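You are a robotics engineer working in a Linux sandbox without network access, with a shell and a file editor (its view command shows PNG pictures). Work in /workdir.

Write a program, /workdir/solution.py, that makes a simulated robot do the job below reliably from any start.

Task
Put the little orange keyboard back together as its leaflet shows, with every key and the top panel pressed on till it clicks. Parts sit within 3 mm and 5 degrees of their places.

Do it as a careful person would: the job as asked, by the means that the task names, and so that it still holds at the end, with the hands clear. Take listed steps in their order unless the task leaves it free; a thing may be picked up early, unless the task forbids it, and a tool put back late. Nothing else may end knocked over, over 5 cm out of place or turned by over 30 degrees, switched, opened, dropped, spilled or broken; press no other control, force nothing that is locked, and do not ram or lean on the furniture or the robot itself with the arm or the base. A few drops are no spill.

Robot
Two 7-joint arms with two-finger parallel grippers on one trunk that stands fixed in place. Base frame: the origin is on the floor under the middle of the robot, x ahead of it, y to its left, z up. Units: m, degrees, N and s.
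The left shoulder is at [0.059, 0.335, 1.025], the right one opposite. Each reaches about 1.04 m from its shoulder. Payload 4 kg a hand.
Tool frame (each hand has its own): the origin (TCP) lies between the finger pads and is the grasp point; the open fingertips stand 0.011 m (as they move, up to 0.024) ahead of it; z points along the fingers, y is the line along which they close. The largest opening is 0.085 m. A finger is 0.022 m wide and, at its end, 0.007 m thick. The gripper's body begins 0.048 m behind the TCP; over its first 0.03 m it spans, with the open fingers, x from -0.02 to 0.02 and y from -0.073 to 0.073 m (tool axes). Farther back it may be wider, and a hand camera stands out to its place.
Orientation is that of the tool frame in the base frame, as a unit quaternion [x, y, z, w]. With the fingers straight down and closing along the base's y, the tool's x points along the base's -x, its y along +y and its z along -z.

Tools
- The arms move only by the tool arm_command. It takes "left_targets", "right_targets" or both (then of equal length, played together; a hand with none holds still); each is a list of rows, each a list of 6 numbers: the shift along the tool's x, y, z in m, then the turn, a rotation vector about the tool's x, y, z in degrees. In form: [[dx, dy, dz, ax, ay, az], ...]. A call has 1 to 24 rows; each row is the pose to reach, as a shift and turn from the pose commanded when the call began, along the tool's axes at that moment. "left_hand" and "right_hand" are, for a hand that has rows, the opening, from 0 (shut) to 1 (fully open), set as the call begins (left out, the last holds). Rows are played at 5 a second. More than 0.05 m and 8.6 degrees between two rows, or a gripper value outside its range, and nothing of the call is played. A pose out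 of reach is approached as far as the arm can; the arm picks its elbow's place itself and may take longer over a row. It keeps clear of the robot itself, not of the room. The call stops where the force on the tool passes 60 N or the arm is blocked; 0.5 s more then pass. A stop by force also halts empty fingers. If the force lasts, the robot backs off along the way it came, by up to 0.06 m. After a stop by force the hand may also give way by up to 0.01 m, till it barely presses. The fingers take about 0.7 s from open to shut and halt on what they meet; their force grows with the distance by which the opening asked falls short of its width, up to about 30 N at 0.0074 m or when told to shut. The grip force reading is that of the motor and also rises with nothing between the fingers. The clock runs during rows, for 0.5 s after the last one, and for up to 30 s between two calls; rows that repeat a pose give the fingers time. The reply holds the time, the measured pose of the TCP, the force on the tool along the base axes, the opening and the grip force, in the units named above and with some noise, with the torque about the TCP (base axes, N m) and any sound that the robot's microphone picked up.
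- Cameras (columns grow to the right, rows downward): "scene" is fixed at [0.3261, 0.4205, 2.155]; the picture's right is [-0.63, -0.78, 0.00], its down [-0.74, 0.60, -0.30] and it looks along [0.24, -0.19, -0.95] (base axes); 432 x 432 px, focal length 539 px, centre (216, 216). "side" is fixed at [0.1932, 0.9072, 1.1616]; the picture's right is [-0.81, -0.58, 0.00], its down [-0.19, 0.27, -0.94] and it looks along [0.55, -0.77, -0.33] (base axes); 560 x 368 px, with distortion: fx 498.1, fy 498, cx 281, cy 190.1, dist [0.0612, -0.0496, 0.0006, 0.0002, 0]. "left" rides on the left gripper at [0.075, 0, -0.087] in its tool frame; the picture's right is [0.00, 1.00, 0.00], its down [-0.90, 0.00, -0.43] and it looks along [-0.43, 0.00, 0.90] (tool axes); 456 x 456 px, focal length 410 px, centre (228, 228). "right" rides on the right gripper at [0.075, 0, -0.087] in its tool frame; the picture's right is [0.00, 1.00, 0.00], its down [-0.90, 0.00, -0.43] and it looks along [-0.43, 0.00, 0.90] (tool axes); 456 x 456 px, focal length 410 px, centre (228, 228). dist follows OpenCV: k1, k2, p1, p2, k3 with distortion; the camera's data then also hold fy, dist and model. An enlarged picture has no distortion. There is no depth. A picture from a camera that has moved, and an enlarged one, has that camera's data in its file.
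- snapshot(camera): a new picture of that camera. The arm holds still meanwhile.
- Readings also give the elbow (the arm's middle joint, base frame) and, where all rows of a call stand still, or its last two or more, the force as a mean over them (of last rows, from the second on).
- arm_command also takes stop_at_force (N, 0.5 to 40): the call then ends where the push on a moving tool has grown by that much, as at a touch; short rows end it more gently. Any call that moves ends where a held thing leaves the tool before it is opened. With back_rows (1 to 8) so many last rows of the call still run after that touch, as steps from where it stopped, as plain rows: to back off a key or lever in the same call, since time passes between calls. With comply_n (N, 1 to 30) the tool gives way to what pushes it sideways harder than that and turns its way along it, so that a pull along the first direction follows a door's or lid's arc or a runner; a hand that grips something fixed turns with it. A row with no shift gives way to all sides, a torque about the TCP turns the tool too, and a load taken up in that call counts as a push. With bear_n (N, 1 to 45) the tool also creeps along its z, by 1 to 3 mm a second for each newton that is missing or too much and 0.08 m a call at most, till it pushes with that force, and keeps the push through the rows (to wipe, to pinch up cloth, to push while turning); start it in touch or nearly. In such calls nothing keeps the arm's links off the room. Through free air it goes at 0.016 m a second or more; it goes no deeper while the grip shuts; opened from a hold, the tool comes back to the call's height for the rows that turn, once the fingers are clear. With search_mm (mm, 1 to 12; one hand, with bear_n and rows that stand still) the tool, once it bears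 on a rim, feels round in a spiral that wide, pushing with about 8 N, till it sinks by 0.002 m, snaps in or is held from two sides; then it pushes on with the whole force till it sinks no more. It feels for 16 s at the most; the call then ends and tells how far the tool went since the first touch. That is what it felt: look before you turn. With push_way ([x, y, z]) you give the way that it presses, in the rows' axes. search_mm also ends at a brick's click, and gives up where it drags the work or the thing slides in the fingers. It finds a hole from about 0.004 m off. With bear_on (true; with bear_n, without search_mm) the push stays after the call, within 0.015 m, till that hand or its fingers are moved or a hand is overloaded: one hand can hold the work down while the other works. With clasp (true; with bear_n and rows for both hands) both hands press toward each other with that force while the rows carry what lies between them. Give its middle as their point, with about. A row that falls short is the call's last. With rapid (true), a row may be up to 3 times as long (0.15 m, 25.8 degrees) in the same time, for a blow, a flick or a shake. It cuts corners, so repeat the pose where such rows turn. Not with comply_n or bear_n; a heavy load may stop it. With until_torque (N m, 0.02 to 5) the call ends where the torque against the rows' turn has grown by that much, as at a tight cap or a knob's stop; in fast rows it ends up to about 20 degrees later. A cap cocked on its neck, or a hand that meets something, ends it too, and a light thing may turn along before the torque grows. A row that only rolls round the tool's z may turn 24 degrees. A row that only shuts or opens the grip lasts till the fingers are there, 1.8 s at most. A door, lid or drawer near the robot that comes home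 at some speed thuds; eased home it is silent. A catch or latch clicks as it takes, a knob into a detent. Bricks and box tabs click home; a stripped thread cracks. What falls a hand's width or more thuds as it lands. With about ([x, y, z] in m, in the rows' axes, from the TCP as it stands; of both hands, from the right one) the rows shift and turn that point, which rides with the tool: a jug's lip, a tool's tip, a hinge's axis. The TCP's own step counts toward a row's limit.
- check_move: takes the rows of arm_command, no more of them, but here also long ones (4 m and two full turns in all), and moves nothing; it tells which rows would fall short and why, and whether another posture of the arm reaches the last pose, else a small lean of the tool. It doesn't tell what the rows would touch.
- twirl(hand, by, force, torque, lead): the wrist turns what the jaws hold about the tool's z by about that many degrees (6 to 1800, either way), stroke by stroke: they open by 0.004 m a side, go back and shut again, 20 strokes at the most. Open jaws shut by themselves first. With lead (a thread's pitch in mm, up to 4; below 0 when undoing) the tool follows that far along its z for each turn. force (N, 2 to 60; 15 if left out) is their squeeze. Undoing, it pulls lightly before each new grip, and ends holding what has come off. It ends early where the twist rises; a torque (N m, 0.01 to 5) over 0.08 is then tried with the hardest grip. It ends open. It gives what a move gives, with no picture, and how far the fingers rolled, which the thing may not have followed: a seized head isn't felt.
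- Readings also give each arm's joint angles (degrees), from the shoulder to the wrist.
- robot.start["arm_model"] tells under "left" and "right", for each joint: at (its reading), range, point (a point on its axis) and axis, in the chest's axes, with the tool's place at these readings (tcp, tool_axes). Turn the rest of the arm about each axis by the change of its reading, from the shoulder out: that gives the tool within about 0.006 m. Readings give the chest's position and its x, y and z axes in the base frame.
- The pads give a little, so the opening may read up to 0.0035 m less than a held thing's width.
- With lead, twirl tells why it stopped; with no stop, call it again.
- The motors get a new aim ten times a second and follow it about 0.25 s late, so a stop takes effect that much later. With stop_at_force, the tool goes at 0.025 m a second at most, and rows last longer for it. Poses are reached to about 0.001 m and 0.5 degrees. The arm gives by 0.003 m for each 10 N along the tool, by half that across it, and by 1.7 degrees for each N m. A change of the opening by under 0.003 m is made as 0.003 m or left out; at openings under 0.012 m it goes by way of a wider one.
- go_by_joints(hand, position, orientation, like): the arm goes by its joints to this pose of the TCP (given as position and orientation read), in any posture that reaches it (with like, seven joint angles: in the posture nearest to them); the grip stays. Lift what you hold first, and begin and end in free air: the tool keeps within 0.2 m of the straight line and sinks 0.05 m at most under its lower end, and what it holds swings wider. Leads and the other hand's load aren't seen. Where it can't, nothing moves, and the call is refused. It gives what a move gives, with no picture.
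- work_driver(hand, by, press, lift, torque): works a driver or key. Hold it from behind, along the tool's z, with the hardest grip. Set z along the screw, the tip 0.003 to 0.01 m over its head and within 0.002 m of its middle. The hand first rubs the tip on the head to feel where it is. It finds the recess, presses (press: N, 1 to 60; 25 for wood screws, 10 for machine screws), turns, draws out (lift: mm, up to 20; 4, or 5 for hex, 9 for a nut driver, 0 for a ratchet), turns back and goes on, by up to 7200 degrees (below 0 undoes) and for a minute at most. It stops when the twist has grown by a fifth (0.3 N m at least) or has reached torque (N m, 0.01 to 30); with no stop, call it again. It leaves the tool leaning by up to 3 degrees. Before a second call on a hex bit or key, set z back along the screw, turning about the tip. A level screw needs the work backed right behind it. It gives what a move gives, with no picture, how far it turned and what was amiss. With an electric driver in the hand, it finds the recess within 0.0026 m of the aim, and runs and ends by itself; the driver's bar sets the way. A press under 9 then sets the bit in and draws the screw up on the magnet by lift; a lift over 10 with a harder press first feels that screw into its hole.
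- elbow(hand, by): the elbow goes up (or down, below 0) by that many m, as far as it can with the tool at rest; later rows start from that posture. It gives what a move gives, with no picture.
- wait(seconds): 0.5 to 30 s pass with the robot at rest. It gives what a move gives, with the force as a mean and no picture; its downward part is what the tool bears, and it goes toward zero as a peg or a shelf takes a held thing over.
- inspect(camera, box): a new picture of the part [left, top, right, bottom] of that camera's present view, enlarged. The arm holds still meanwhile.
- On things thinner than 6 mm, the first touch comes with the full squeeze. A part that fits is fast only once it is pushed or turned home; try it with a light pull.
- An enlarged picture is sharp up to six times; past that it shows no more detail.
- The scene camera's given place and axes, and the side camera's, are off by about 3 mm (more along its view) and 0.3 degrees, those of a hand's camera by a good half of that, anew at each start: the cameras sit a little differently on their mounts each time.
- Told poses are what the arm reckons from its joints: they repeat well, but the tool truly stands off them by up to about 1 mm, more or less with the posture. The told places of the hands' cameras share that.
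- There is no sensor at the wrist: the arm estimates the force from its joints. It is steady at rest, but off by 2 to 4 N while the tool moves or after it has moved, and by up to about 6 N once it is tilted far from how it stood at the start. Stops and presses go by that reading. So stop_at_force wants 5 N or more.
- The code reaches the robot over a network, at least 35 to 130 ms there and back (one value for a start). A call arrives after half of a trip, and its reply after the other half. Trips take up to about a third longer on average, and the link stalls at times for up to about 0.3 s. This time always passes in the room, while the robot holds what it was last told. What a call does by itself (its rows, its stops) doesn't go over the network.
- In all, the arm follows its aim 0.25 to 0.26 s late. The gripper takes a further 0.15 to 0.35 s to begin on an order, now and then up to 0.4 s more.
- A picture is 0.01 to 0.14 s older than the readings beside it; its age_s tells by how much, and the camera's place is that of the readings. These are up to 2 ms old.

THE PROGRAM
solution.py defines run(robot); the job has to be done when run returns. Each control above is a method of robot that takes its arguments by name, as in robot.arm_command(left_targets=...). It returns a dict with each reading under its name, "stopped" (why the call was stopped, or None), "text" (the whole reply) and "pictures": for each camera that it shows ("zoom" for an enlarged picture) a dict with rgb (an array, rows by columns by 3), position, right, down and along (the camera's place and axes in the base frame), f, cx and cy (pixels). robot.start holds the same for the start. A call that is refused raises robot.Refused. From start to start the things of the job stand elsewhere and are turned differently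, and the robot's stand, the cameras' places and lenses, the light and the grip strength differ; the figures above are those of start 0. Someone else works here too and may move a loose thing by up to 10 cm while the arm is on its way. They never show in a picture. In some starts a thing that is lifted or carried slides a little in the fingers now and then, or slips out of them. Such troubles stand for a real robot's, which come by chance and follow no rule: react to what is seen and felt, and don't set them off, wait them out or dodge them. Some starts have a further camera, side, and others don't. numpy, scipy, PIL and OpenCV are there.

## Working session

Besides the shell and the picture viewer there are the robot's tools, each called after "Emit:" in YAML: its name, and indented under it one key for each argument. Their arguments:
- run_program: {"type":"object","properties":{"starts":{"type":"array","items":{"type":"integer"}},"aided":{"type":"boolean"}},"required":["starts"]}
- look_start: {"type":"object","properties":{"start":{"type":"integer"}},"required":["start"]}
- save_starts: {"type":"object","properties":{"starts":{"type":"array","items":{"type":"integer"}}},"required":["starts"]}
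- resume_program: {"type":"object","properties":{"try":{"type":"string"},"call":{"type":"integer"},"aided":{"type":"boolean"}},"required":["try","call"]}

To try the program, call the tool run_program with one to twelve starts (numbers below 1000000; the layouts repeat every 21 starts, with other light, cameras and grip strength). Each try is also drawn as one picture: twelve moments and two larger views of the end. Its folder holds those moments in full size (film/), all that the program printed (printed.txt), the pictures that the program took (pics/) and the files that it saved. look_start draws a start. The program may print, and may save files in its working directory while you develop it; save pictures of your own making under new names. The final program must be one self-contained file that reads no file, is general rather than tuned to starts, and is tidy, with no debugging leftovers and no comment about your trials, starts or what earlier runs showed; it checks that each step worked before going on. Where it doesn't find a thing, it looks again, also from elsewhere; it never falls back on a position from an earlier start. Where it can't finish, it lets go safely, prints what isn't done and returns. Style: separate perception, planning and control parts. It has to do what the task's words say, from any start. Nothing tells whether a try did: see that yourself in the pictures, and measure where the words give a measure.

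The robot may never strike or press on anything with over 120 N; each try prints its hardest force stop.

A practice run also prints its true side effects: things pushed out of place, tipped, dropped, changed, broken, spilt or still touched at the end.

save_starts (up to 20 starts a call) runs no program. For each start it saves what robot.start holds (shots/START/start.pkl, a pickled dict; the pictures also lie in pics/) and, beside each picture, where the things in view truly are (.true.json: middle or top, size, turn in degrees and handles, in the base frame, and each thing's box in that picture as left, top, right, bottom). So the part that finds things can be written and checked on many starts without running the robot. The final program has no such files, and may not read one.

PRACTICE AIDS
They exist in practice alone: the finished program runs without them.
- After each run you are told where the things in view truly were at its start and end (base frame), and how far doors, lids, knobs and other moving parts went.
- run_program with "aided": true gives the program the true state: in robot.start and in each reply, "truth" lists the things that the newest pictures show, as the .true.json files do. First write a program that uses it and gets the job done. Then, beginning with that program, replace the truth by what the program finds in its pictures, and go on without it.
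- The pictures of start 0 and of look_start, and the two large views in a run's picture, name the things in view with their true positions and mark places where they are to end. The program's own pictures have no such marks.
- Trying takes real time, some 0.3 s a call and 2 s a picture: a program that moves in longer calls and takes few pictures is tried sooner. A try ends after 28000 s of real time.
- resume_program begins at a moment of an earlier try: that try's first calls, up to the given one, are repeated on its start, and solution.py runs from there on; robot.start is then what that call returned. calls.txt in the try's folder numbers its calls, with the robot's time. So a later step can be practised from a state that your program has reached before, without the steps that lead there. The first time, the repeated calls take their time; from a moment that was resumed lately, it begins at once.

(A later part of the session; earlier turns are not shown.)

```bash
cd /workdir; cat src/60_job.py
```

```text
# ======================================================================================
# The job
# ======================================================================================

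SURVEY_HEIGHT = 0.45
SURVEY_SPOTS = [(0.74, 0.08), (0.74, 0.28), (0.74, 0.48), (0.74, -0.12), (0.74, -0.32),
                (0.60, -0.32), (0.60, -0.12), (0.60, 0.08), (0.60, 0.28), (0.60, 0.48),
                (0.80, 0.56), (0.83, 0.38), (0.80, 0.18), (0.80, -0.2), (0.82, -0.42)]
TRIES = 8


class Job:
    def __init__(self, robot):
        self.arms = {hand: Arm(robot, hand) for hand in SHOULDERS}
        self.arm = None         # the arm at work; the other is parked
        self.bench = Bench()
        self.held = None
        self.at_place = False   # whether the next part has been let go at its place
        self.to_do = [(kind, place) for kind, places in LEAFLET for place in places]
        self.fastened = []      # the keys and the panel, once they are home
        self.silent = []        # the kinds of those that made no click

    @property
    def travel_level(self):
        return (self.bench.table_z or max(USUAL_TABLE_HEIGHTS)) + 0.11

    @property
    def clicks(self):
        """The clicks that were heard since the last part was done, less the pops of parts that came loose."""
        return sum(arm.snaps - arm.pops for arm in self.arms.values())

    def use(self, hand):
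        if self.arm not in (None, self.arms[hand]):
            self.arm.park(self.travel_level)
        self.arm = self.arms[hand]
        return self.arm

    # ---- looking ----

    def look_down(self, x, y, height=SURVEY_HEIGHT, hands=SHOULDERS):
        """A picture from above a spot, or from as near to it as an arm gets."""
        z = (self.bench.table_z or USUAL_TABLE_HEIGHTS[0]) + height
        hands = sorted(hands, key=lambda hand: abs(SHOULDERS[hand][1] - y) - 0.3 * (self.arm is self.arms[hand]))
        for back, hand in itertools.product(np.arange(0, 0.3, 0.03), hands):
            tool = camera_at(x - back, y, z, tilt=CAMERA_DOWN + np.degrees(np.arctan(back / height)) / 2)
            if within_reach(hand, [tool]):
                self.use(hand).travel(tool, self.travel_level, WIDEST)
                return self.arm.look()
        raise Trouble("no arm can look at the spot")

    def missing(self):
        """The kinds of which fewer things are known than the job still needs."""
        needed = ["case"] + [kind for kind, _ in self.to_do[self.at_place:]]
        return [kind for kind in needed if len(self.bench.all_of(kind)) < needed.count(kind)]

    def survey(self, spots, enough):
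        for x, y in spots:
            view = self.look_down(x, y)
            if self.bench.table_z is None:
                self.bench.measure_height(view)
            if self.bench.table_z is not None:
                self.bench.take_in(view)
            log('survey', view.n, x, y, self.missing())  #DBG
            if enough():
                return

    def look_round(self, kind, spot, likely=()):
        """Look from three sides for a part that may lie anyhow near a spot; likely are poses that it may have."""
        self.require("case")
        x, y = spot[0], np.clip(spot[1], -0.45, 0.6)
        hand = self.arm.hand if y * self.arm.chain.side > -0.08 else "left" if y > 0 else "right"
        views = [self.look_down(x - back, y + aside, 0.3, [hand]) for back, aside in ((0, 0), (0.03, 0.07), (0.03, -0.07))]
        self.bench.sort_out(views, [(kind, likely)] * (kind in self.missing()))
        log('round', [view.n for view in views], kind, spot * 1000, self.missing(), [(t.kind, t.pose[:3, 3] * 1000, np.array([yaw_of(t.pose), pitch_of(t.pose), roll_of(t.pose)])) for t in self.bench.things if isinstance(t, Stray)])  #DBG

    def search(self, kind, near):
        """Look for a thing that isn't where it was, from there outward: first as things lie on a table, then anyhow."""
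        spots = [near[:2] - (0.03, 0)] + sorted(np.array(SURVEY_SPOTS), key=lambda spot: np.linalg.norm(spot - near[:2]))
        self.survey(spots, lambda: kind not in self.missing())
        for spot in spots * (kind != "case"):
            if kind in self.missing():
                self.look_round(kind, spot)

    def recover(self, kind, pose):
        """Find a part that has left the fingers at about this pose, and whatever it has knocked."""
        self.look_round(kind, pose[:3, 3], [pose])
        for kind in dict.fromkeys(self.missing()):
            self.search(kind, pose[:3, 3])

    def require(self, kind):
        """Make sure that a thing of this kind is known."""
        if not self.bench.all_of(kind):
            self.search(kind, WORK_MIDDLE)
        if not self.bench.all_of(kind):
            raise Lost(f"no {kind} is to be seen")

    def look_again(self, thing):
        """A picture from where the hand is. If the thing isn't where it was, search for it and start over."""
        view = self.arm.look()
        seen = self.bench.see_again(view, thing)
        log('   again', view.n, thing.kind, seen and (seen.kind, mmdeg(inverse(thing.pose) @ seen.pose), round(seen.support, 2)))  #DBG
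        self.bench.replace(thing, seen)
        if seen is None and isinstance(thing, Stray):
            self.recover(thing.kind, thing.pose)
        elif seen is None:
            self.search(thing.kind, thing.pose[:3, 3])
        if seen is None or seen.shape is not thing.shape or apart(seen.pose, thing.pose)[1] > 10:
            raise Trouble(f"the {thing.kind} doesn't lie as it did")
        return seen

    def lose_case(self):
        self.bench.replace(self.bench.case)
        raise Trouble("the case isn't where it was")

    def feel_table(self):
        """Take the table's height from a touch on its bare top."""
        self.require("case")
        arm, found = self.arm, bare_spot(self.bench, self.arm.hand)
        if found is None:
            raise Trouble("no bare spot on the table")
        spot, tool = found
        arm.travel(raised(tool, 0.03), self.travel_level, 0)
        touched, height = arm.touch_down(0.05), arm.tip[2]
        arm.nudge(0.03 * UP, 2)
        log('table', arm.hand, height * 1000, self.bench.table_z * 1000, arm.tip)  #DBG
        self.bench.take_in(self.look_down(*spot[:2], 0.36))
        if not touched or abs(height - self.bench.table_z) > 0.014 or self.bench.ground.room(spot, self.bench.things) < 0.01:
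            raise Trouble("the fingers didn't touch the bare table")
        self.bench.set_height(height)

    # ---- taking and carrying ----

    def take(self, pick):
        arm, grip, thing = self.use(pick.hand), pick.grip, pick.thing
        log('take', thing.kind, thing.pose[:3, 3] * 1000, yaw_of(thing.pose), pick.hand, 'cost', grip.cost, 'skew', grip.skew, grip.axes[:3, 3] * 1000, 'room', pick.room * 1000)  #DBG
        pose = self.bench.rest_pose(thing)
        arm.travel(pick.tool(pose, HOVER), self.travel_level, grip.opening, [pick.tool(pose), *pick.onward])
        thing = self.look_again(thing)
        pose = self.bench.rest_pose(thing)
        tool = pick.tool(pose)
        arm.reach(pick.tool(pose, 0.03))
        around = arm.move(*pick.way_in(pose), stop_at_force=8) and (arm.miss(tool) < MM or arm.move(tool, stop_at_force=8))
        if around and not isinstance(thing, Stray):
            view = arm.look()
            seen = fit_pose([view], thing.shape, pose, per_axis(3, 3, 1, 0.4, 0.4, 1), per_axis(3, 3, 0, 0, 0, 1))
            log('   between', view.n, mmdeg(inverse(tool) @ arm.pose), mmdeg(inverse(pose) @ seen.pose), seen.support)  #DBG
            around = seen.support > 0.65
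        if not around:
            self.bench.failed_grips.append(tool)
            arm.reach(pick.tool(pose, HOVER))
            self.look_again(thing)
            raise Trouble(f"the {thing.kind} didn't come between the fingers")
        for opening in (grip.width, grip.opening) * (abs(grip.skew) // 15):     # swing it into line bit by bit
            arm.set_opening(opening)
        self.bench.replace(thing)
        self.grip(thing.shape, grip, pose @ pick.about)

    def grip(self, shape, grip, pose):
        """Shut the fingers on a part that rests between them at about this pose."""
        self.arm.set_opening(0)
        self.held = Held(self.arm.look(), shape, grip, pose, self.bench.things)
        felt = max(grip.width - 2.5 * MM, MM) < self.arm.opening < grip.width + 2.5 * MM
        if not felt or self.held.support < 0.6 and shape in SHAPES.values():
            self.bench.failed_grips.append(self.arm.pose)
            self.let_go(grip.opening)
            self.recover(shape.kind, pose)
            raise Trouble(f"the grip on the {shape.kind} failed")

    def let_go(self, opening):
        self.arm.set_opening(opening)
        self.held = None
        self.arm.move(raised(self.arm.pose, 0.03))

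    def move_held(self, *poses, **options):
        """Move the held part through these poses, and make sure that it is still held."""
        arm, held, start = self.arm, self.held, self.arm.pose
        arrived = arm.move(*(pose @ inverse(held.in_hand) for pose in poses), **options)
        if arm.opening < max(held.grip.width - 3 * MM, MM):
            self.held, last = None, blend(arm.pose, start, 0.05 / max(apart(arm.pose, start)[0], 0.05)) @ held.in_hand
            log('   !! slip', held.shape.kind, last[:3, 3] * 1000, 'from', held.origin[:3, 3] * 1000)  #DBG
            self.recover(held.shape.kind, last)
            raise Trouble(f"the {held.shape.kind} left the fingers")
        return arrived

    def carry(self, goal):
        """Lift the held part and bring it over the goal."""
        poses = self.arm.pose @ self.held.in_hand, goal
        level = self.bench.table_z + CARRY + max(pose[2, 3] - self.held.shape.lowest(pose) for pose in poses)
        start, end = (raised(pose, max(level - pose[2, 3], 0.02 * (pose is not goal))) for pose in poses)
        self.move_held(start, stride=0.02)
        if not self.move_held(*way_over(start, end), stride=0.03):
            raise Trouble(f"the {self.arm.hand} arm was stopped on its way")

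    def set_down(self, pose):
        """Bring the held part to a pose on the table."""
        self.carry(pose)
        self.move_held(raised(pose, 0.015))
        for height in (0.006, 0, -0.5 * MM):
            self.move_held(raised(pose, height), stop_at_force=6)

    def lay_down(self, pose):
        held = self.held
        self.set_down(pose)
        self.let_go(held.grip.opening)
        self.recover(held.shape.kind, pose)

    def put_back(self):
        """Lay the held part down where it has lain or, if that wasn't flat on the table, on a free spot."""
        held, pose = self.held, None
        thing = Thing(held.shape, held.origin)
        if not self.bench.lies_on_table(thing):
            layout = Layout(self.bench, thing, roll_of(inverse(held.grip.axes)), None)
            pose = layout.best(self.arm.hand, self.arm.pose, inverse(held.in_hand), held.grip.opening, any_will_do=True)
        self.lay_down(held.origin if pose is None else pose)

    # ---- making a part lie handy ----

    def slide(self, thing, is_good, cell):
        """Slide a thing over the table to a pose that is good. Tells whether there was a way to do so."""
        plan = plan_drag(self.bench, thing, is_good, cell) if self.bench.lies_on_table(thing) else None
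        if plan is None:
            return False
        hand, tool, legs = plan
        log('drag', thing.kind, hand, np.array(legs) * 1000)  #DBG
        arm, from_thing = self.use(hand), inverse(self.bench.rest_pose(thing)) @ tool
        arm.travel(raised(tool, 0.13), self.travel_level, DRAG_OPENING, [tool, shift(*sum(legs)) @ tool])
        thing = self.look_again(thing)
        tool = self.bench.rest_pose(thing) @ from_thing
        arm.reach(raised(tool, 0.02))
        if arm.touch_down(0.03) and arm.miss(tool) < 4 * MM:
            start = arm.pose
            arm.drag(legs, DRAG_FORCES[thing.kind])
            thing.pose = shift(*(arm.pose - start)[:2, 3]) @ thing.pose
        arm.lift_off()
        self.bench.take_in(self.look_down(*thing.pose[:2, 3], 0.36))
        return True

    def relay(self, pick):
        """Take a part and lay it down at the pick's goal. Tells whether there was such a pick."""
        if pick:
            log('   !! moving', pick.thing.kind, pick.goal[:3, 3] * 1000, yaw_of(pick.goal), roll_of(pick.goal))  #DBG
            self.take(pick)
            self.lay_down(pick.goal)
        return pick is not None

    def move_part(self, part, anyhow=False):
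        """Lay a part somewhere else. Tells whether there was a way to do so."""
        place = next(place for kind, place in self.to_do if kind == part.kind)
        return self.relay(plan_move(self.bench, part, place, anyhow))

    def turn_key_over(self, key, place):
        """Stand a toppled key on its tail, take it anew a quarter turn on and lay it down, if there is a way to."""
        chains = {hand: arm.chain for hand, arm in self.arms.items()}
        plan = plan_righting(self.bench, key, place, chains) if nearest_roll(key.pose) else None
        if plan is None:
            return False
        pick, second, laid = plan
        log('   !! righting', key.kind, pick.goal[:3, 3] * 1000, laid[:3, 3] * 1000, yaw_of(laid), roll_of(laid))  #DBG
        self.take(pick)
        arm, shape, standing = self.arm, key.shape, pick.goal
        self.set_down(standing)
        log('   stood', mmdeg(inverse(standing) @ arm.pose @ self.held.in_hand), arm.force)  #DBG
        if np.any(np.greater(apart(arm.pose @ self.held.in_hand, standing), (4 * MM, 3))):
            raise Trouble(f"the {key.kind} can't be stood on its tail")
        arm.set_opening(0.06)
        self.held = None
        arm.reach(standing @ second.tool)
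        view = arm.look()
        seen = fit_pose([view], shape, standing, per_axis(1, 5, 5, 6, 1, 1), per_axis(2, 8, 8, 8, 0, 0))
        log('   standing', view.n, mmdeg(inverse(standing) @ seen.pose), seen.support)  #DBG
        if seen.support < 0.6:
            arm.reach(raised(arm.pose, HOVER))
            self.recover(key.kind, standing)
            raise Trouble(f"the {key.kind} didn't stay on its tail")
        arm.reach(seen.pose @ second.tool)
        self.grip(shape, second, seen.pose)
        self.lay_down(laid)
        return True

    def make_room(self, thing):
        """Move away something that lies close by a thing. Tells whether there was a way to do so."""
        points = apply(thing.pose, thing.shape.points)
        for other in sorted(self.bench.all_but(thing), key=lambda other: clearance(points, [other])):
            if clearance(points, [other]) > 0.015:
                break
            if self.move_part(other) if other.shape.is_key else self.bench.lies_on_table(thing) and self.slide(
                    other, lambda pose: clearance(points, [Thing(other.shape, pose)]) > 0.018, 8 * MM):
                return True
        return False

    def make_handy(self, thing, place):
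        """Do something about a part that can't be taken to its place as it lies, if anything can be done."""
        if thing.shape.is_key:
            moved = self.turn_key_over(thing, place) or self.move_part(thing)
        elif nearest_roll(thing.pose):
            moved = self.relay(plan_flip(self.bench, thing, place)) or self.move_part(thing)
        else:
            moved = self.slide(thing, lambda pose: lies_handy(self.bench, thing, pose, place), 0.02)
        return moved or self.make_room(thing) or thing.kind != "panel" and self.move_part(thing, anyhow=True)

    def bring_case_within_reach(self, kind, place):
        """See to it that a hand can set a part of this kind on its place; if it can be, one on the part's side."""
        def is_good(case, spare=0.005):
            return any(can_place(hand, grip, case @ place @ way, kind, spare)
                       for hand in hands for grip in grips(kind) for way in ways_round(kind))

        near = [hand for hand in SHOULDERS
                if any(abs(thing.pose[1, 3] - SHOULDERS[hand][1]) < 0.42 for thing in self.bench.all_of(kind))]
        for hands in (near, near, SHOULDERS, SHOULDERS):
            self.require("case")
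            if is_good(self.bench.case.pose, 0):
                return
            self.slide(self.bench.case, is_good, 8 * MM)
        raise Trouble(f"the {kind}'s place is out of reach")

    def choose(self, kind, place):
        """Plan the taking of a part of this kind; one that lies on other things goes first."""
        for _ in range(5):
            self.require(kind)
            self.bring_case_within_reach(kind, place)
            goal, things = self.bench.case.pose @ place, self.bench.all_of(kind)
            things = [thing for thing in things if not self.bench.lies_on_table(thing)] or things
            picks = filter(None, [plan_pick(self.bench, thing, place) for thing in things])
            best = max(picks, default=None, key=lambda pick: pick.merit - 15 * np.linalg.norm((pick.thing.pose - goal)[:2, 3]))
            if best and best.room > (0.5 * ROOM if SHAPES[kind].is_key else ROOM):
                return best
            if not any(self.make_handy(thing, place) for thing in things):
                break
        if best is None or best.room < -ROOM:
            for thing in things:
                self.look_round(kind, thing.pose[:3, 3])
            raise Trouble(f"no {kind} can be taken")
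        return best

    # ---- setting it on its pegs ----

    def sight(self, place, slack=1):
        """Measure the held part and the case in one picture. Gives the part's pose."""
        view = self.arm.look()
        part = self.held.see(view)
        if part is None:
            raise Trouble(f"the {self.held.shape.kind} isn't to be seen in the fingers")
        if not self.bench.see_case(view, place, [(part.shape, part.pose)], slack):
            self.lose_case()
        log('   rel', mmdeg(inverse(self.bench.case.pose @ place) @ part.pose))  #DBG
        return part.pose

    def set_on_pegs(self, place):
        """Lower the held part from station to station, going on only while it is in line, and let it go."""
        shape, steps = self.held.shape, stations(self.held.shape.kind)
        self.carry(self.bench.case.pose @ place @ steps[0])
        self.sight(place, 8)
        step, waited = int(shape.kind == "board"), 0
        for _ in range(20):
            if not can_set(self.bench, self.arm.hand, self.held, place):
                raise Trouble(f"the {shape.kind} has slid too far in the fingers")
            self.move_held(self.bench.case.pose @ place @ steps[step], stop_at_force=8)
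            pose = self.sight(place)
            aside, above = misfit(shape, pose, self.bench.case.pose @ place @ steps[step])
            if step > 1 and (above > 4.5 * MM or aside > 2 * MM):
                log('   !! caught', shape.kind, step, aside * 1000, above * 1000)  #DBG
                step, waited = 1, 0
            elif step == len(steps) - 1:
                self.let_go(self.held.grip.width + 4 * MM)
                self.at_place = True
                return
            elif aside < (3 if step == 0 else 0.9 + 0.2 * waited) * MM:
                step, waited = step + 1, 0
            else:
                waited += 1
        raise Trouble(f"the {shape.kind} doesn't go onto its pegs")

    # ---- pressing it home ----

    def take_again(self, shape, place, why):
        self.at_place = False
        self.recover(shape.kind, self.bench.case.pose @ place)
        raise Trouble(f"the {shape.kind} {why}")

    def inspect(self, shape, place):
        """Make sure from above that the part lies at its place."""
        self.require("case")
        view = self.look_down(*(self.bench.case.pose @ place)[:2, 3], 0.26)
        if not self.bench.see_case(view, place, [(shape, self.bench.case.pose @ place)], 8):
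            self.lose_case()
        seen, goal = self.bench.see_at_place(view, shape, place), self.bench.case.pose @ place
        if self.clicks < 1 and (seen.support < 0.65 or misfit(shape, seen.pose, goal)[0] > 2.5 * MM):
            self.take_again(shape, place, "isn't at its place")

    def press(self, place, spot):
        """Press on a spot of a part, unless it stands too high to be on its pegs. Tells whether it pressed."""
        hands = sorted(SHOULDERS, key=lambda hand: self.arms[hand] is not self.arm)
        touch = plan_touch(self.bench.rest_pose(self.bench.case) @ place @ spot, 0, hands)
        if touch is None:
            raise Trouble("the case is out of reach")
        arm, tool = self.use(touch[0]), touch[1]
        arm.travel(raised(tool, 0.014), self.travel_level - 0.02, 0)
        at_rest, clicks = arm.force, self.clicks
        touched = arm.touch_down(0.022)
        on_pegs = touched and arm.pose[2, 3] - tool[2, 3] < 5.5 * MM
        log('   touch', touched, (arm.pose - tool)[:3, 3] * 1000)  #DBG
        if on_pegs and self.clicks <= clicks:
            arm.press(at_rest)
        log('   pressed', clicks, self.clicks, (arm.pose - tool)[:3, 3] * 1000)  #DBG
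        arm.lift_off()
        return on_pegs

    def press_loose_ones(self, place, clicks):
        """If a part was heard to come loose, press those around a place till there are so many clicks."""
        for kind, other in sorted(self.fastened, key=lambda part: apart(part[1], place)[0])[:4]:
            if self.clicks < clicks and any(arm.pops for arm in self.arms.values()):
                log('   !! press again', kind)  #DBG
                self.press(other, press_spots(kind)[0])

    def press_home(self, shape, place):
        self.press_loose_ones(place, 0)
        for spot in press_spots(shape.kind) * 2:
            if self.clicks < 1 and not self.press(place, spot):
                self.take_again(shape, place, "doesn't sit on its pegs")
            self.press_loose_ones(place, 1)

    def fit_part(self, kind, place):
        shape = SHAPES[kind]
        if self.held:
            self.put_back()
        self.require("case")
        for thing in self.bench.all_of(kind):
            if not self.at_place and lies_at_place(self.bench, thing, place):
                self.bench.replace(thing)
                self.at_place = True
        if not self.at_place:
            pick = self.choose(kind, place)
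            self.take(pick)
            self.set_on_pegs(pick.goal)
        self.inspect(shape, place)
        if kind != "board":
            if self.clicks < 1:
                self.press_home(shape, place)
                self.inspect(shape, place)
            self.silent += [kind] * (self.clicks < 1)
            self.fastened.append((kind, place))
        self.bench.seat(shape, place)
        self.at_place = False
        for arm in self.arms.values():
            arm.snaps = arm.pops = 0

    # ---- all of it ----

    def persist(self, step, *arguments):
        """Take a step, and take it again if it runs into trouble."""
        for attempt in range(1, TRIES + 1):
            try:
                return step(*arguments)
            except Trouble as trouble:
                log('TROUBLE', trouble)  #DBG
                if attempt == TRIES:
                    raise

    def assemble(self):
        for arm in self.arms.values():
            self.persist(arm.park, self.travel_level)
        self.persist(self.survey, SURVEY_SPOTS, lambda: not self.missing())
        self.persist(self.feel_table)
        while self.to_do:
            self.persist(self.fit_part, *self.to_do[0])
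            self.to_do.pop(0)

    def clear_hands(self):
        if self.held:
            self.persist(lambda: self.held and self.put_back())
        if self.arm:
            self.persist(self.arm.park, self.travel_level)
```

```bash
cd /workdir; cat w/build.py w/dbg.py w/e7.py w/e9.py w/dev.py w/lg.sh w/el.py; ls runs | tail -30
```

```text
import sys,glob,re
# usage: build.py [final] [extra.py]
final='final' in sys.argv
src=''.join(open(f).read() for f in sorted(glob.glob('/workdir/src/[0-9]*.py')))
if final:
    src=''.join(l for l in src.splitlines(True) if not l.rstrip().endswith('#DBG'))
else:
    src+='\n\n'+open('/workdir/w/dbg.py').read()
    for f in sys.argv[1:]: src+='\n\n'+open('/workdir/w/'+f).read()
compile(src,'s','exec'); open('/workdir/solution.py','w').write(src); print(len(src.splitlines()),'lines')
import pickle, time
np.set_printoptions(precision=2, suppress=True, linewidth=170)
def mmdeg(T):
    t = untwist(T); return np.r_[t[:3] * 1000, np.degrees(t[3:])]
_log = open('log.txt', 'w')
def log(*a):
    a = [('%.3f' % x if isinstance(x, (float, np.floating)) else x) for x in a]
    print(*a, file=_log, flush=True)
    if a[0] == 'TROUBLE' or '!!' in a[0]: print(_n[0], *a)
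_look = Arm.look
_n = [0]
def _dbg_look(self):
    reply = self.robot.snapshot(camera=self.hand)
    _n[0] += 1
    pic = dict(reply["pictures"][self.hand]); pic['opening'] = self.opening; pic['truth'] = reply.get('truth'); pic['tcp'] = self.pose; pic['hand'] = self.hand
    v = self.view(reply["pictures"][self.hand]); v.n = _n[0]; pic['mount'] = inverse(v.tool) @ v.pose
    if self.mount is None: log('   !! no mount', self.hand)
    rgb = pic['rgb']; pic['rgb'] = cv2.imencode('.png', rgb)[1]
    pickle.dump(pic, open('v%03d.pkl' % _n[0], 'wb'))
    return v
Arm.look = _dbg_look

_read = Arm.read
_trace = open('trace.txt', 'w')
def _dbg_read(self, reply):
    _read(self, reply)
    import sys as _s
    f = _s._getframe(1); names = []
    while f and len(names) < 7:
        names.append(f.f_code.co_name); f = f.f_back
    names = [n for n in names if n not in ('call', 'play', 'move', 'reach', 'fit_part', 'assemble', 'run', '<module>', '_run_code')][:3]
    print('%6.1f' % reply['time'], self.hand[0], np.round(self.pose[:3, 3] * 1000).astype(int), 'yaw %d' % yaw_of(self.pose), 'w %.1f' % (self.opening * 1000), 'J', np.round(self.joints).astype(int), 'E', np.round(np.array(reply[self.hand + '_elbow']) * 100).astype(int), 'F', np.round(self.force).astype(int), *names, file=_trace, flush=True)
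    for l in reply['text'].splitlines():
        if 'leant' in l or 'left the' in l or 'touched' in l: log('      !!', reply['time'], l[:160])
Arm.read = _dbg_read
# practice: let parts fall on the way
import random
_carry = Job.carry
_state = {}
def _dropping_carry(self, goal):
    import sys as _s
    n = 15 - len(self.to_do)
    if 'plan' not in _state:
        rnd = _state['rnd'] = random.Random(int(self.bench.case.pose[0, 3] * 1e5) + SEED)
        _state['plan'] = set(PICKS(rnd))
        print('drops at', sorted(_state['plan']))
    if _s._getframe(1).f_code.co_name != 'set_on_pegs' or n not in _state['plan']:
        return _carry(self, goal)
    _state['plan'].remove(n)
    share = _state["rnd"].uniform(LOW, 1.0)
    level, part = self.bench.table_z + CARRY, self.arm.pose @ self.held.in_hand
    start, end = raised(part, max(level - part[2, 3], 0)), raised(goal, max(level - goal[2, 3], 0))
    self.move_held(start, stride=0.02)
    L = apart(start, end)[0]
    a = max(0, min(1, (share * L - 0.02) / L)); b = min(1, a + 0.09 / L)
    self.move_held(blend(start, end, a))
    held = self.held; T = blend(start, end, b) @ inverse(held.in_hand); S = self.arm.pose
    k = max(1, int(round((b - a) * L / 0.03)))
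    self.arm.play([inverse(S) @ blend(S, T, (i + 1) / k) for i in range(k)], held.grip.width + 0.004)
    log('   !! forced drop', n, held.shape.kind, round(share, 2))
    self.held = None
    self.recover(held.shape.kind, blend(start, end, share))
    raise Trouble('forced drop')
Job.carry = _dropping_carry
SEED = 0
PICKS = lambda rnd: rnd.sample(range(1, 6), 2) + rnd.sample(range(6, 14), 2) + [0] * (rnd.random() < 0.6) + [14] * (rnd.random() < 0.6)
LOW = 0.15
LOW = 0.72
SEED = 1
PICKS = lambda rnd: rnd.sample(range(1, 6), 4) + rnd.sample(range(6, 14), 5)
import sys,pickle,glob,json,time,os
_src=''.join(open(f).read() for f in sorted(glob.glob('/workdir/src/[0-8]*.py')))
exec(compile(_src,'/workdir/w/_all.py','exec')); open('/workdir/w/_all.py','w').write(_src)
np.set_printoptions(precision=2,suppress=True,linewidth=170)
sys.path.insert(0,'/workdir/w')
from mont import mont
def lp(f): return pickle.load(open(f,'rb'))
def mmdeg(T):
    t=untwist(T); return np.r_[t[:3]*1000,np.degrees(t[3:])]
def draw(view,items,s=2,others=()):
    im=cv2.resize(view.rgb[...,::-1].astype(np.uint8),None,fx=s,fy=s,interpolation=cv2.INTER_CUBIC)
    for shape,pose in items:
        m=EdgeModel([view],shape,pose,others)
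        if len(m.counts)<2: continue
        off,clear=m.measure(pose,1.5)
        for p,o,c in zip(m.shown[0].lay(pose)[0],off,clear):
            cv2.circle(im,tuple(np.round(((p+.5)*s-.5)*8).astype(int)),9,(0,255,0) if c>.3 and abs(o)<1.2 else (0,0,255),-1,cv2.LINE_AA,3)
    cs,_=cv2.findContours(cv2.resize(view.free,None,fx=s,fy=s,interpolation=0),cv2.RETR_LIST,cv2.CHAIN_APPROX_NONE); cv2.drawContours(im,cs,-1,(255,120,0),1)
    return im
def lv(f,mount=None):
    p=lp(f); p['rgb']=cv2.imdecode(p['rgb'],1); v=View(p,p['tcp'],p.get('mount',CAMERA_MOUNT@shift(z=p.get('ahead',0))) if mount is None else mount,p['opening']); v.n=f[-7:-4]; v.truth=p['truth']; v.tcp=p['tcp']; v.opening=p['opening']
    if isinstance(v.truth,dict): v.truth=v.truth['things']
    return v
def rectify(v,pose,z,xr,yr,s=5,grid=10):
    X,Y=np.meshgrid(np.arange(xr[1],xr[0],-1/s),np.arange(yr[1],yr[0],-1/s),indexing='ij')
    P=apply(pose,np.dstack([X,Y,np.full_like(X,z)])/1000)
    px=v.project(P).astype(np.float32); im=cv2.remap(v.rgb,px[...,0],px[...,1],cv2.INTER_CUBIC).clip(0,255).astype(np.uint8)[...,::-1].copy()
    for x in range(int(np.ceil(xr[0]/grid))*grid,xr[1],grid):
        for y in range(int(np.ceil(yr[0]/grid))*grid,yr[1],grid):
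            cv2.drawMarker(im,(int((yr[1]-y)*s),int((xr[1]-x)*s)),(255,255,0) if x and y else (0,0,255),0,5)
    return im
def optshape(mk,q,obs,iters=5,prior=1.0,spread=None,reach=2.5):
    q=np.array(q,float);n=len(q);q0=q.copy(); spread=ON_TABLE if spread is None else spread
    obs=[(v,P,P) for v,P in obs]
    for it in range(iters):
        sh=mk(q); D=[]
        for i in range(n):
            s2=mk(q+np.eye(n)[i]*0.002); s3=mk(q-np.eye(n)[i]*0.002)
            D.append((s2.points-sh.points)/0.002 if len(s2.points)==len(sh.points) else (sh.points-s3.points)/0.002)
        A=np.eye(n)*prior;b=prior*(q0-q);R=[];SU=[]
        for j,(v,P,P0) in enumerate(obs):
            f=fit_pose(v,sh,flat(P[0,3],P[1,3],P0[2,3],yaw_of(P)),spread); P=f.pose; obs[j]=(v,P,P0); SU.append(f.support)
            m=EdgeModel(v,sh,P); o,c,S=m.measure(P,reach)
            idx=[np.argmin(np.linalg.norm(sh.points-p,axis=1)) for p in m.points]
            J=np.stack([(S[:,:3]*d[idx]).sum(1) for d in D],1); w=c/(1+(o/0.8)**2)
            N=S.T@(S*w[:,None])+np.diag(1/spread**2); K=S.T@(J*w[:,None]); Ni=np.linalg.inv(N)
            A+=J.T@(J*w[:,None])-K.T@Ni@K; b+=J.T@(w*o)-K.T@Ni@(S.T@(w*o)-untwist(inverse(flat(P[0,3],P[1,3],P0[2,3],yaw_of(P)))@P)/spread**2); R.append(np.sqrt(np.average(o**2,weights=c)))
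        q=q+np.linalg.solve(A,b); print(q,'rms %.2f sup %.2f z %.1f'%(np.mean(R),np.mean(SU),np.mean([(P[2,3]-P0[2,3]) for v,P,P0 in obs])*1000))
    return q,[(v,P) for v,P,_ in obs]
def log(*a): print(*[('%.3f' % x if isinstance(x, (float, np.floating)) else x) for x in a])
def assembly(n):
    a=SHAPES['case']
    for k,p in [(k,p) for k,ps in LEAFLET for p in ps][:n]: a=a.joined(SHAPES[k].moved(p))
    return a

import functools,re
@functools.lru_cache(None)
def mounts(start):
    st=lp('/workdir/shots/%d/start.pkl'%start); out={}
    for h in ('left','right'):
        T=shift(*st[h+'_position']); T[:3,:3]=Rotation.from_quat(st[h+'_orientation']).as_matrix()
        m=true_mount(st['pictures'][h],T,st[h+'_gripper_width']); out[h[0]]=m[0] if isinstance(m,tuple) else m
    return out
@functools.lru_cache(None)
def _tr(run):
    W=[l.replace('[',' ').replace(']',' ').split() for l in open('/workdir/runs/%s/trace.txt'%run)]
    return [w[1] for w in W],np.array([w[2:5] for w in W],float)
def lvc(run,n):
    f='/workdir/runs/%s/v%03d.pkl'%(run,n); p=lp(f)
    if 'mount' in p: return lv(f)
    H,P=_tr(run); h=H[np.abs(P-p['tcp'][:3,3]*1000).max(1).argmin()]
    v=lv(f,mounts(int(run.split('start')[1]))[h]); v.hand=h; return v
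#!/bin/bash
# lg.sh run from to : log lines between view numbers
python3 - "$@" <<'PY'
import sys,re
run,a,b=sys.argv[1],int(sys.argv[2]),int(sys.argv[3]); full=len(sys.argv)>4; n=0
for l in open('/workdir/runs/%s/log.txt'%run):
    m=re.match(r'\s*(?:!! )?(again|between|gripped|held|case|at place|standing|survey|rough|slid) (\d+)',l) or re.match(r'(round) \[\d+, \d+, (\d+)',l)
    if m: n=int(m.group(2))
    if a<=n<=b and (full or not re.match(r'\s*(rel|case|held|press|rough|stray) ',l)): print(l.rstrip().replace('np.float64','').replace('array','')[:260])
PY
import glob,re,sys,numpy as np,collections
for f in sorted(sum([glob.glob('/workdir/runs/%s*/trace.txt'%a) for a in sys.argv[1:]],[])):
    R=collections.defaultdict(list)
    for l in open(f):
        h=l.split()[1]; q=np.array(re.search(r'J \[(.*?)\]',l).group(1).split(),float); e=np.array(re.search(r'E \[(.*?)\]',l).group(1).split(),float)
        if float(l.split()[0])>0: R[h].append((e[1],e[0],e[2],q,l))
    r=min(R['r'],key=lambda t:t[0]); l=max(R['l'],key=lambda t:t[0])
    print(f[14:-10],'R',r[4].strip()[:150]); print('            L',l[4].strip()[:150])
    print('      inboard',max(t[0] for t in R['r']),min(t[0] for t in R['l']),'maxJ',np.abs([t[3] for t in R['r']+R['l']]).max(0))
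030_start3
030_start6
030_start7
031_start16
032_start21
032_start24
032_start27
032_start35
032_start37
032_start40
033_start1
033_start16
033_start17
033_start2
033_start5
033_start8
034_start8
035_start2
036_start22
036_start23
036_start25
036_start26
036_start28
036_start29
037_start28
038_start28
039_start28
040_start28
041_start28
042_start29
```

```bash
cd /workdir; cat w/t26.py w/t29.py w/t31.py w/t5.py; cat w/res.py w/n.py w/show.py
```

```text
from dev import *
import multiprocessing as mp
st=lp('../shots/0/start.pkl'); C={h:Chain(st,h) for h in ('left','right')}
def one(f):
    z,op,done,T=lp(f); b=Bench(); b.table_z=z; b.ground.open=op; b.assembly=assembly(done)
    b.things=[Stray(SHAPES[k].all_round,p) if c=='Stray' else Thing(b.assembly if k=='case' else SHAPES[k],p) for c,k,p in T]
    s=b.things[-1]
    if not s.shape.is_key or not nearest_roll(s.pose): return
    place=dict(LEAFLET)[s.kind][-1]; t0=time.time()
    r=plan_righting(b,s,place,C); t1=time.time()-t0
    if r:
        c=C[r[0].hand]; P=b.rest_pose(s); e=c.easiest(c.postures(r[0].tool(P,HOVER)),[r[0].tool(P),*r[0].onward])
    print(f,s.kind,s.pose[:2,3],round(yaw_of(s.pose)),nearest_roll(s.pose),r and (r[0].hand,r[0].goal[:2,3],round(yaw_of(r[0].goal@r[0].grip.tool)),r[2][:2,3],round(yaw_of(r[2])),round(float(e[0]),2),e[1].round()),'%.1fs'%t1,flush=True)
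with mp.Pool(2) as p: p.map(one,sorted(glob.glob('bench_*.pkl')))
from dev import *
st=lp('../shots/0/start.pkl'); C={h:Chain(st,h) for h in ('left','right')}
for done,case,kind,p,ypr in ((2,(.698,.085,3),'black key',(705.6,54.5,779.6),(-6.3,-.5,-125.6)),(13,(.736,.111,0.3),'end key',(719.2,26.7,782.7),(6.4,-2.8,151.2))):
    b=Bench(); b.table_z=.74; b.assembly=assembly(done); b.ground.open[40:]=True
    s=Stray(SHAPES[kind].all_round,flat(*np.array(p)/1000,ypr[0])@turn('y',ypr[1])@turn('x',ypr[2]))
    b.things=[Thing(b.assembly,flat(case[0],case[1],.74,case[2])),s]; place=dict(LEAFLET)[kind][-1]
    print(clearance(apply(s.pose,s.shape.points),b.things[:1]))
    for anyhow in (False,True):
        t0=time.time(); m=plan_move(b,s,place,anyhow)
        print(kind,m and (m.hand,round(m.room*1000,1),m.grip.cost,m.grip.width,m.grip.opening,m.grip.axes[:3,3]*1000,m.tool(s.pose)[:3,:3].T,m.goal[:3,3],round(yaw_of(m.goal)),round(roll_of(m.goal))),time.time()-t0)
from dev import *
st=lp('../shots/0/start.pkl'); C={h:Chain(st,h) for h in ('left','right')}
for run in ('036_start28','036_start29'):
    b=Bench(); b.table_z=.74
    for n in (1,2,3,4,5,14): b.take_in(lvc(run,n))
    for t in b.all_of('board'): b.replace(t)
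    vs=[lvc(run,n) for n in (10,11,12)]
    t0=time.time(); b.sort_out(vs,[('board',[])]); print(time.time()-t0)
    s=b.all_of('board')[0]; place=LEAFLET[0][1][0]
    for f in (plan_flip,plan_move):
        t0=time.time(); m=f(b,s,place)
        print(f.__name__,m and (m.hand,round(m.room*1000,1),m.grip.cost,m.grip.width,m.grip.opening,m.grip.axes[:3,3]*1000,m.tool(s.pose)[:3,:3].T,m.goal[:3,3],round(yaw_of(m.goal)),round(roll_of(m.goal))),time.time()-t0)
        if m: print(C[m.hand].easiest(C[m.hand].postures(m.tool(s.pose,HOVER)),[m.tool(s.pose),*m.onward]))
from dev import *
NM={'keyboard case':'case','contact board':'board','black key':'black key','white key':'end key','top panel':'panel'}
def bench_of(s):
    T=json.load(open(f'/workdir/shots/{s}/pics/000_scene.true.json'))['things']
    b=Bench(); b.table_z=0.74
    for x in T:
        k=NM[x['name']]; b.things.append(Thing(SHAPES[k],flat(*x['centre'][:2],0.74,x['yaw']+(180 if k=='board' else 90))))
    b.ground.open[40:]=True
    return b
def near(b,kind): return [h for h in SHOULDERS if any(abs(t.pose[1,3]-SHOULDERS[h][1])<0.42 for t in b.all_of(kind))]
def reach(b,kind,pl,hands,out):
    good=lambda c,sp=0.005: any(can_place(h,g,c@pl@w,kind,sp) for h in hands for g in grips(kind) for w in ways_round(kind))
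    if not good(b.case.pose,0):
        d=plan_drag(b,b.case,good,0.008); out+=['CASE',kind,d and (np.array(d[2])[:,:2]*1000).round().tolist()]
        if d: b.case.pose=shift(*sum(d[2]))@b.case.pose
if __name__=='__main__':
  for s in range(20):
    b=bench_of(s); t0=time.time(); out=[s,len(b.things),'case',b.case.pose[:2,3],round(yaw_of(b.case.pose))]
    th=[t for t in b.things if t.kind=='board'][0]; reach(b,'board',LEAFLET[0][1][0],near(b,'board'),out); p=plan_pick(b,th,LEAFLET[0][1][0])
    out+=['board',th.pose[:2,3],p and (p.hand,p.grip.skew,float(p.grip.axes[0,3]),round(float(p.room*1000),1))]
    b.replace(th); R=[]
    for t in b.things:
        if 'key' in t.kind:
            ps=[plan_pick(b,t,pl) for pl in (LEAFLET[1][1][::4] if t.kind=='black key' else white_places(0,7))]
            R.append(min(p.room if p else -1 for p in ps)*1000)
    out+=['keys',np.sort(R)[:3]]
    b.things=[t for t in b.things if 'key' not in t.kind]; pl=LEAFLET[-1][1][0]
    reach(b,'panel',pl,near(b,'panel'),out)
    th=[t for t in b.things if t.kind=='panel'][0]
    d=plan_drag(b,th,lambda P:lies_handy(b,th,P,pl),0.02); out+=['panel',plan_pick(b,th,pl) is not None,d and (d[0],(np.array(d[2])[:,:2]*1000).round().tolist())]
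    print(*out,'%.1fs'%(time.time()-t0))
_init = Job.__init__
def _resumed(self, robot):
    _init(self, robot)
    for kind, place in self.to_do[:DONE]:
        self.bench.assembly = self.bench.assembly.joined(SHAPES[kind].moved(place))
    self.fastened = self.to_do[1:DONE]
    for arm in self.arms.values(): arm.snaps = arm.pops = 0
    self.to_do = self.to_do[DONE:]
Job.__init__ = _resumed
DONE=0
# show.py run n1 n2 ... : montage of views
from dev import *
run=sys.argv[1]; ims=[]
for n in sys.argv[2:]:
    v=lvc(run,int(n)); im=v.rgb[...,::-1].astype(np.uint8).copy(); cv2.putText(im,n,(4,16),0,0.6,(0,255,255),2); ims.append(im)
mont(ims,3,'/workdir/w/a.png',1.0)
```

```bash
cd /workdir; cat runs/036_start25/printed.txt | cut -c1-220 | head -60; echo; cat runs/036_start22/printed.txt | cut -c1-220 | head -60
```

```text
drops at [1, 2, 3, 5, 6, 8, 10, 12, 13]
16    !! forced drop 1 black key 0.970
19 TROUBLE forced drop
19    !! moving black key [840.   293.45 745.14] 0.000 90.000
36    !! forced drop 2 black key 0.990
39 TROUBLE forced drop
44    !! forced drop 3 black key 0.860
47 TROUBLE forced drop
47    !! moving black key [680.   493.45 745.14] 0.000 90.000
56    !! slid 56 black key [ 0.    0.13 -0.04 -0.    3.52 -0.4 ] 0.920
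59    !! slid 59 black key [-0.01  0.07 -1.84  0.   -0.01 -0.01] 1.000
59    !! caught black key 2 0.412 7.963
63    !! righting black key [554.32 332.19 786.09] [840.   300.   739.79] 0.000 0.000
79    !! moving black key [680.   513.45 745.14] 0.000 90.000
84    !! moving black key [680.   533.45 745.14] 0.000 90.000
86       !! 625.600 stopped in row 1 (left hand): the held thing left the tool; the commanded pose is now the measured one
86    !! slip black key [680.62 533.61 752.59] from [679.5  513.16 745.52]
89 TROUBLE the black key left the fingers
89    !! moving black key [680.   533.45 745.14] 0.000 90.000
94    !! moving black key [680.   553.45 745.14] 0.000 90.000
99    !! moving black key [680.   553.45 745.14] 0.000 90.000
104    !! moving black key [680.   553.45 745.14] 0.000 90.000
109    !! moving black key [680.   553.45 745.14] 0.000 90.000
117 TROUBLE no black key can be taken
117    !! moving black key [680.   553.45 745.14] 0.000 90.000
122    !! moving black key [680.   553.45 745.14] 0.000 90.000
127    !! moving black key [680.   553.45 745.14] 0.000 90.000
132    !! moving black key [680.   553.45 745.14] 0.000 90.000
137    !! moving black key [680.   553.45 745.14] 0.000 90.000
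145 TROUBLE no black key can be taken
145    !! moving black key [680.   553.45 745.14] 0.000 90.000
150    !! moving black key [680.   553.45 745.14] 0.000 90.000
155    !! moving black key [680.   553.45 745.14] 0.000 90.000
160    !! moving black key [680.   553.45 745.14] 0.000 90.000
165    !! moving black key [680.   553.45 745.14] 0.000 90.000
173 TROUBLE no black key can be taken
173    !! moving black key [680.   553.45 745.14] 0.000 90.000
178    !! moving black key [680.   553.45 745.14] 0.000 90.000
183    !! moving black key [680.   553.45 745.14] 0.000 90.000
188    !! moving black key [680.   553.45 745.14] 0.000 90.000
193    !! moving black key [680.   553.45 745.14] 0.000 90.000
201 TROUBLE no black key can be taken
201    !! moving black key [680.   553.45 745.14] 0.000 90.000
206    !! moving black key [680.   553.45 745.14] 0.000 90.000
211    !! moving black key [680.   553.45 745.14] 0.000 90.000
216    !! moving black key [680.   553.45 745.14] 0.000 90.000
221    !! moving black key [680.   553.45 745.14] 0.000 90.000
223       !! 1620.500 stopped in row 5 (left hand): the held thing left the tool; the commanded pose is now the measured one
223    !! slip black key [679.87 552.92 754.6 ] from [679.78 552.88 745.5 ]
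226 TROUBLE the black key left the fingers
226    !! moving black key [680.   553.45 745.14] 0.000 90.000
231    !! moving black key [680.   553.45 745.14] 0.000 90.000
236    !! moving black key [680.   553.45 745.14] 0.000 90.000
241    !! moving black key [680.   553.45 745.14] 0.000 90.000
246    !! moving black key [680.   553.45 745.14] 0.000 90.000
254 TROUBLE no black key can be taken
254    !! moving black key [680.   553.45 745.14] 0.000 90.000
259    !! moving black key [680.   553.45 745.14] 0.000 90.000
264    !! moving black key [680.   553.45 745.14] 0.000 90.000
269    !! moving black key [680.   553.45 745.14] 0.000 90.000

drops at [1, 2, 3, 5, 6, 8, 9, 10, 11]
17    !! forced drop 1 black key 0.780
20 TROUBLE forced drop
32    !! forced drop 2 black key 0.870
35 TROUBLE forced drop
35    !! righting black key [554.32 307.81 786.46] [840.   260.   740.16] 0.000 -0.000
39       !! 275.300 stopped in row 4 (left hand): the held thing left the tool; the commanded pose is now the measured one
39    !! slip black key [840.62 260.42 816.33] from [558.46 314.75 789.02]
42 TROUBLE the black key left the fingers
47    !! slid 47 black key [ 0.01  0.13 -2.9   0.28 -1.64 -0.04] 0.977
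54    !! forced drop 3 black key 0.960
57 TROUBLE forced drop
60 TROUBLE no black key can be taken
63 TROUBLE no black key can be taken
66 TROUBLE no black key can be taken
69 TROUBLE no black key can be taken
72 TROUBLE no black key can be taken
75 TROUBLE no black key can be taken
78 TROUBLE no black key can be taken
Not finished: no black key can be taken. Still to be put on: black key, black key, black key, C key, C key, D key, D key, D key, E key, E key, end key, panel.
```

```bash
cd /workdir; bash w/lg.sh 036_start25 0 8 | head -20; bash w/lg.sh 036_start25 76 100; cd w; rm -f a.png; python3 show.py 036_start25 1 2 3 97 98 99
```

```text
      posture left inf 0.500 [-5.67 17.57 -0.02 92.15  0.01 70.27  5.62]
      posture right inf 0.500 [-5.59 17.59 -0.02 92.12  0.01 70.28  5.59]
      posture left inf 0.500 [ 25.73  38.1    0.19  51.4   11.45  67.71 -27.84]
survey 1 0.740 0.080 ['board', 'black key', 'black key', 'black key', 'black key', 'black key', 'C key', 'C key', 'D key', 'D key', 'D key', 'E key', 'E key', 'end key', 'panel']
      posture left inf 0.500 [ 5.36 29.41  0.04 66.79  2.67 58.49 -6.24]
survey 2 0.740 0.280 ['black key', 'black key', 'black key', 'black key', 'black key', 'C key', 'C key', 'D key', 'D key', 'D key', 'E key', 'E key', 'panel']
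      posture left inf 0.500 [-16.44  32.27  -0.13  61.98  -7.8   61.45  18.57]
survey 3 0.740 0.480 ['black key', 'black key', 'black key', 'black key', 'black key', 'C key', 'C key', 'D key', 'D key', 'D key', 'E key', 'E key', 'panel']
      posture left inf 0.500 [-5.67 17.57 -0.02 92.15  0.01 70.27  5.62]
      posture right inf 0.500 [ 22.07  35.41   0.17  56.48  10.11  64.67 -24.37]
survey 4 0.740 -0.120 ['black key', 'black key', 'black key', 'black key', 'black key']
      posture right inf 0.500 [ 0.99 29.11  0.01 67.32  0.49 58.16 -1.13]
survey 5 0.740 -0.320 []
      posture right inf 0.500 [ 28.6   27.99   0.45 121.52 -71.78 -18.46  48.42]
      ! 66.800 None stopped in row 3 (right hand): the force on the tool changed by as muc []
table right 739.794 738.752 [ 0.58 -0.16  0.77]
      posture right inf 0.500 [-5.59 17.59 -0.02 92.12  0.01 70.28  5.59]
take board [854.57 329.16 739.79] -84.662 left cost 1.250 skew 25 [-20.    0.    3.2] room 7.938
      posture left inf 0.500 [-10.15  73.44  39.19  27.6  -82.68  84.08  91.53]
   again 7 board ('board', ([-0.35, -0.3 , -0.21, -0.02, -0.01, -0.09]), (0.95))
   at place 78 [-0.38  0.08  2.02 -0.07  0.1   0.37] 0.920
      ! 557.400 None stopped in row 1 (left hand): the force on the tool changed by as much []
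   touch True [-0.12 -0.36  1.28]
      ! 559.800 snap None []
   pressed 0 1 [0.08 0.74 0.38]
   at place 79 [-0.21  0.19  1.29 -0.08  0.01 -0.14] 0.953
   !! moving black key [680.   513.45 745.14] 0.000 90.000
take black key [680.21 493.68 746.49] 0.197 left cost 0.732 skew 0 [-10.75  -3.25  13.32] room 6.939
      posture left inf 0.500 [  6.29  39.56  39.24  97.82 -65.91  36.82  70.59]
   again 80 black key ('black key', ([-0.16, -1.3 ,  0.2 ,  1.71,  0.16,  0.51]), (0.82))
   gripped 81 [ 0.14  0.85 -0.01 -0.01 -0.1  -0.02] 0.833
round [82, 83, 84] black key [680.   513.45 745.14] [] [('black key', ([679.22, 512.48, 746.12]), ([ 0.32, -1.56, 89.55]))]
   !! moving black key [680.   533.45 745.14] 0.000 90.000
take black key [679.22 512.48 746.12] 0.316 left cost 0.732 skew 0 [-10.75  -3.25  13.32] room 6.939
   again 85 black key ('black key', ([ 0.13, -0.44, -0.15,  0.18, -0.26, -1.66]), (0.91))
   gripped 86 [ 0.33  0.4   0.04 -0.03 -0.11 -0.02] 0.884
      !! 625.600 stopped in row 1 (left hand): the held thing left the tool; the commanded pose is now the measured one
      ! 625.600 None stopped in row 1 (left hand): the held thing left the tool; the comman []
   !! slip black key [680.62 533.61 752.59] from [679.5  513.16 745.52]
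round [87, 88, 89] black key [680.62 533.61 752.59] [] [('black key', ([680.27, 523.39, 745.88]), ([ 5.61,  1.05, 87.98]))]
TROUBLE the black key left the fingers
   !! moving black key [680.   533.45 745.14] 0.000 90.000
take black key [680.27 523.39 745.88] 5.606 left cost 0.732 skew 0 [-10.75  -3.25  13.32] room 6.939
   again 90 black key ('black key', ([-0.48, -0.43, -1.26,  2.14,  0.16,  0.95]), (0.86))
   gripped 91 [ 0.87  0.17  0.1  -0.02 -0.41 -0.03] 0.896
round [92, 93, 94] black key [680.   533.45 745.14] [] [('black key', ([679.44, 533.1 , 745.24]), ([-0.  , -1.07, 90.23]))]
   !! moving black key [680.   553.45 745.14] 0.000 90.000
take black key [679.44 533.1  745.24] -0.000 left cost 0.732 skew 0 [-10.75  -3.25  13.32] room 6.939
   again 95 black key ('black key', ([-0.51,  0.59, -0.16, -0.49, -0.2 , -1.08]), (0.85))
   gripped 96 [ 0.81 -0.55  0.13 -0.01 -0.5  -0.01] 0.927
round [97, 98, 99] black key [680.   553.45 745.14] [] [('black key', ([679.64, 553.01, 745.89]), ([ 0.15, -0.52, 89.9 ]))]
   !! moving black key [680.   553.45 745.14] 0.000 90.000
take black key [679.64 553.01 745.89] 0.151 left cost 0.732 skew 0 [-10.75  -3.25  13.32] room 6.939
   again 100 black key ('black key', ([-0.5 , -0.31,  0.12, -0.37,  0.11, -0.65]), (0.87))
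```

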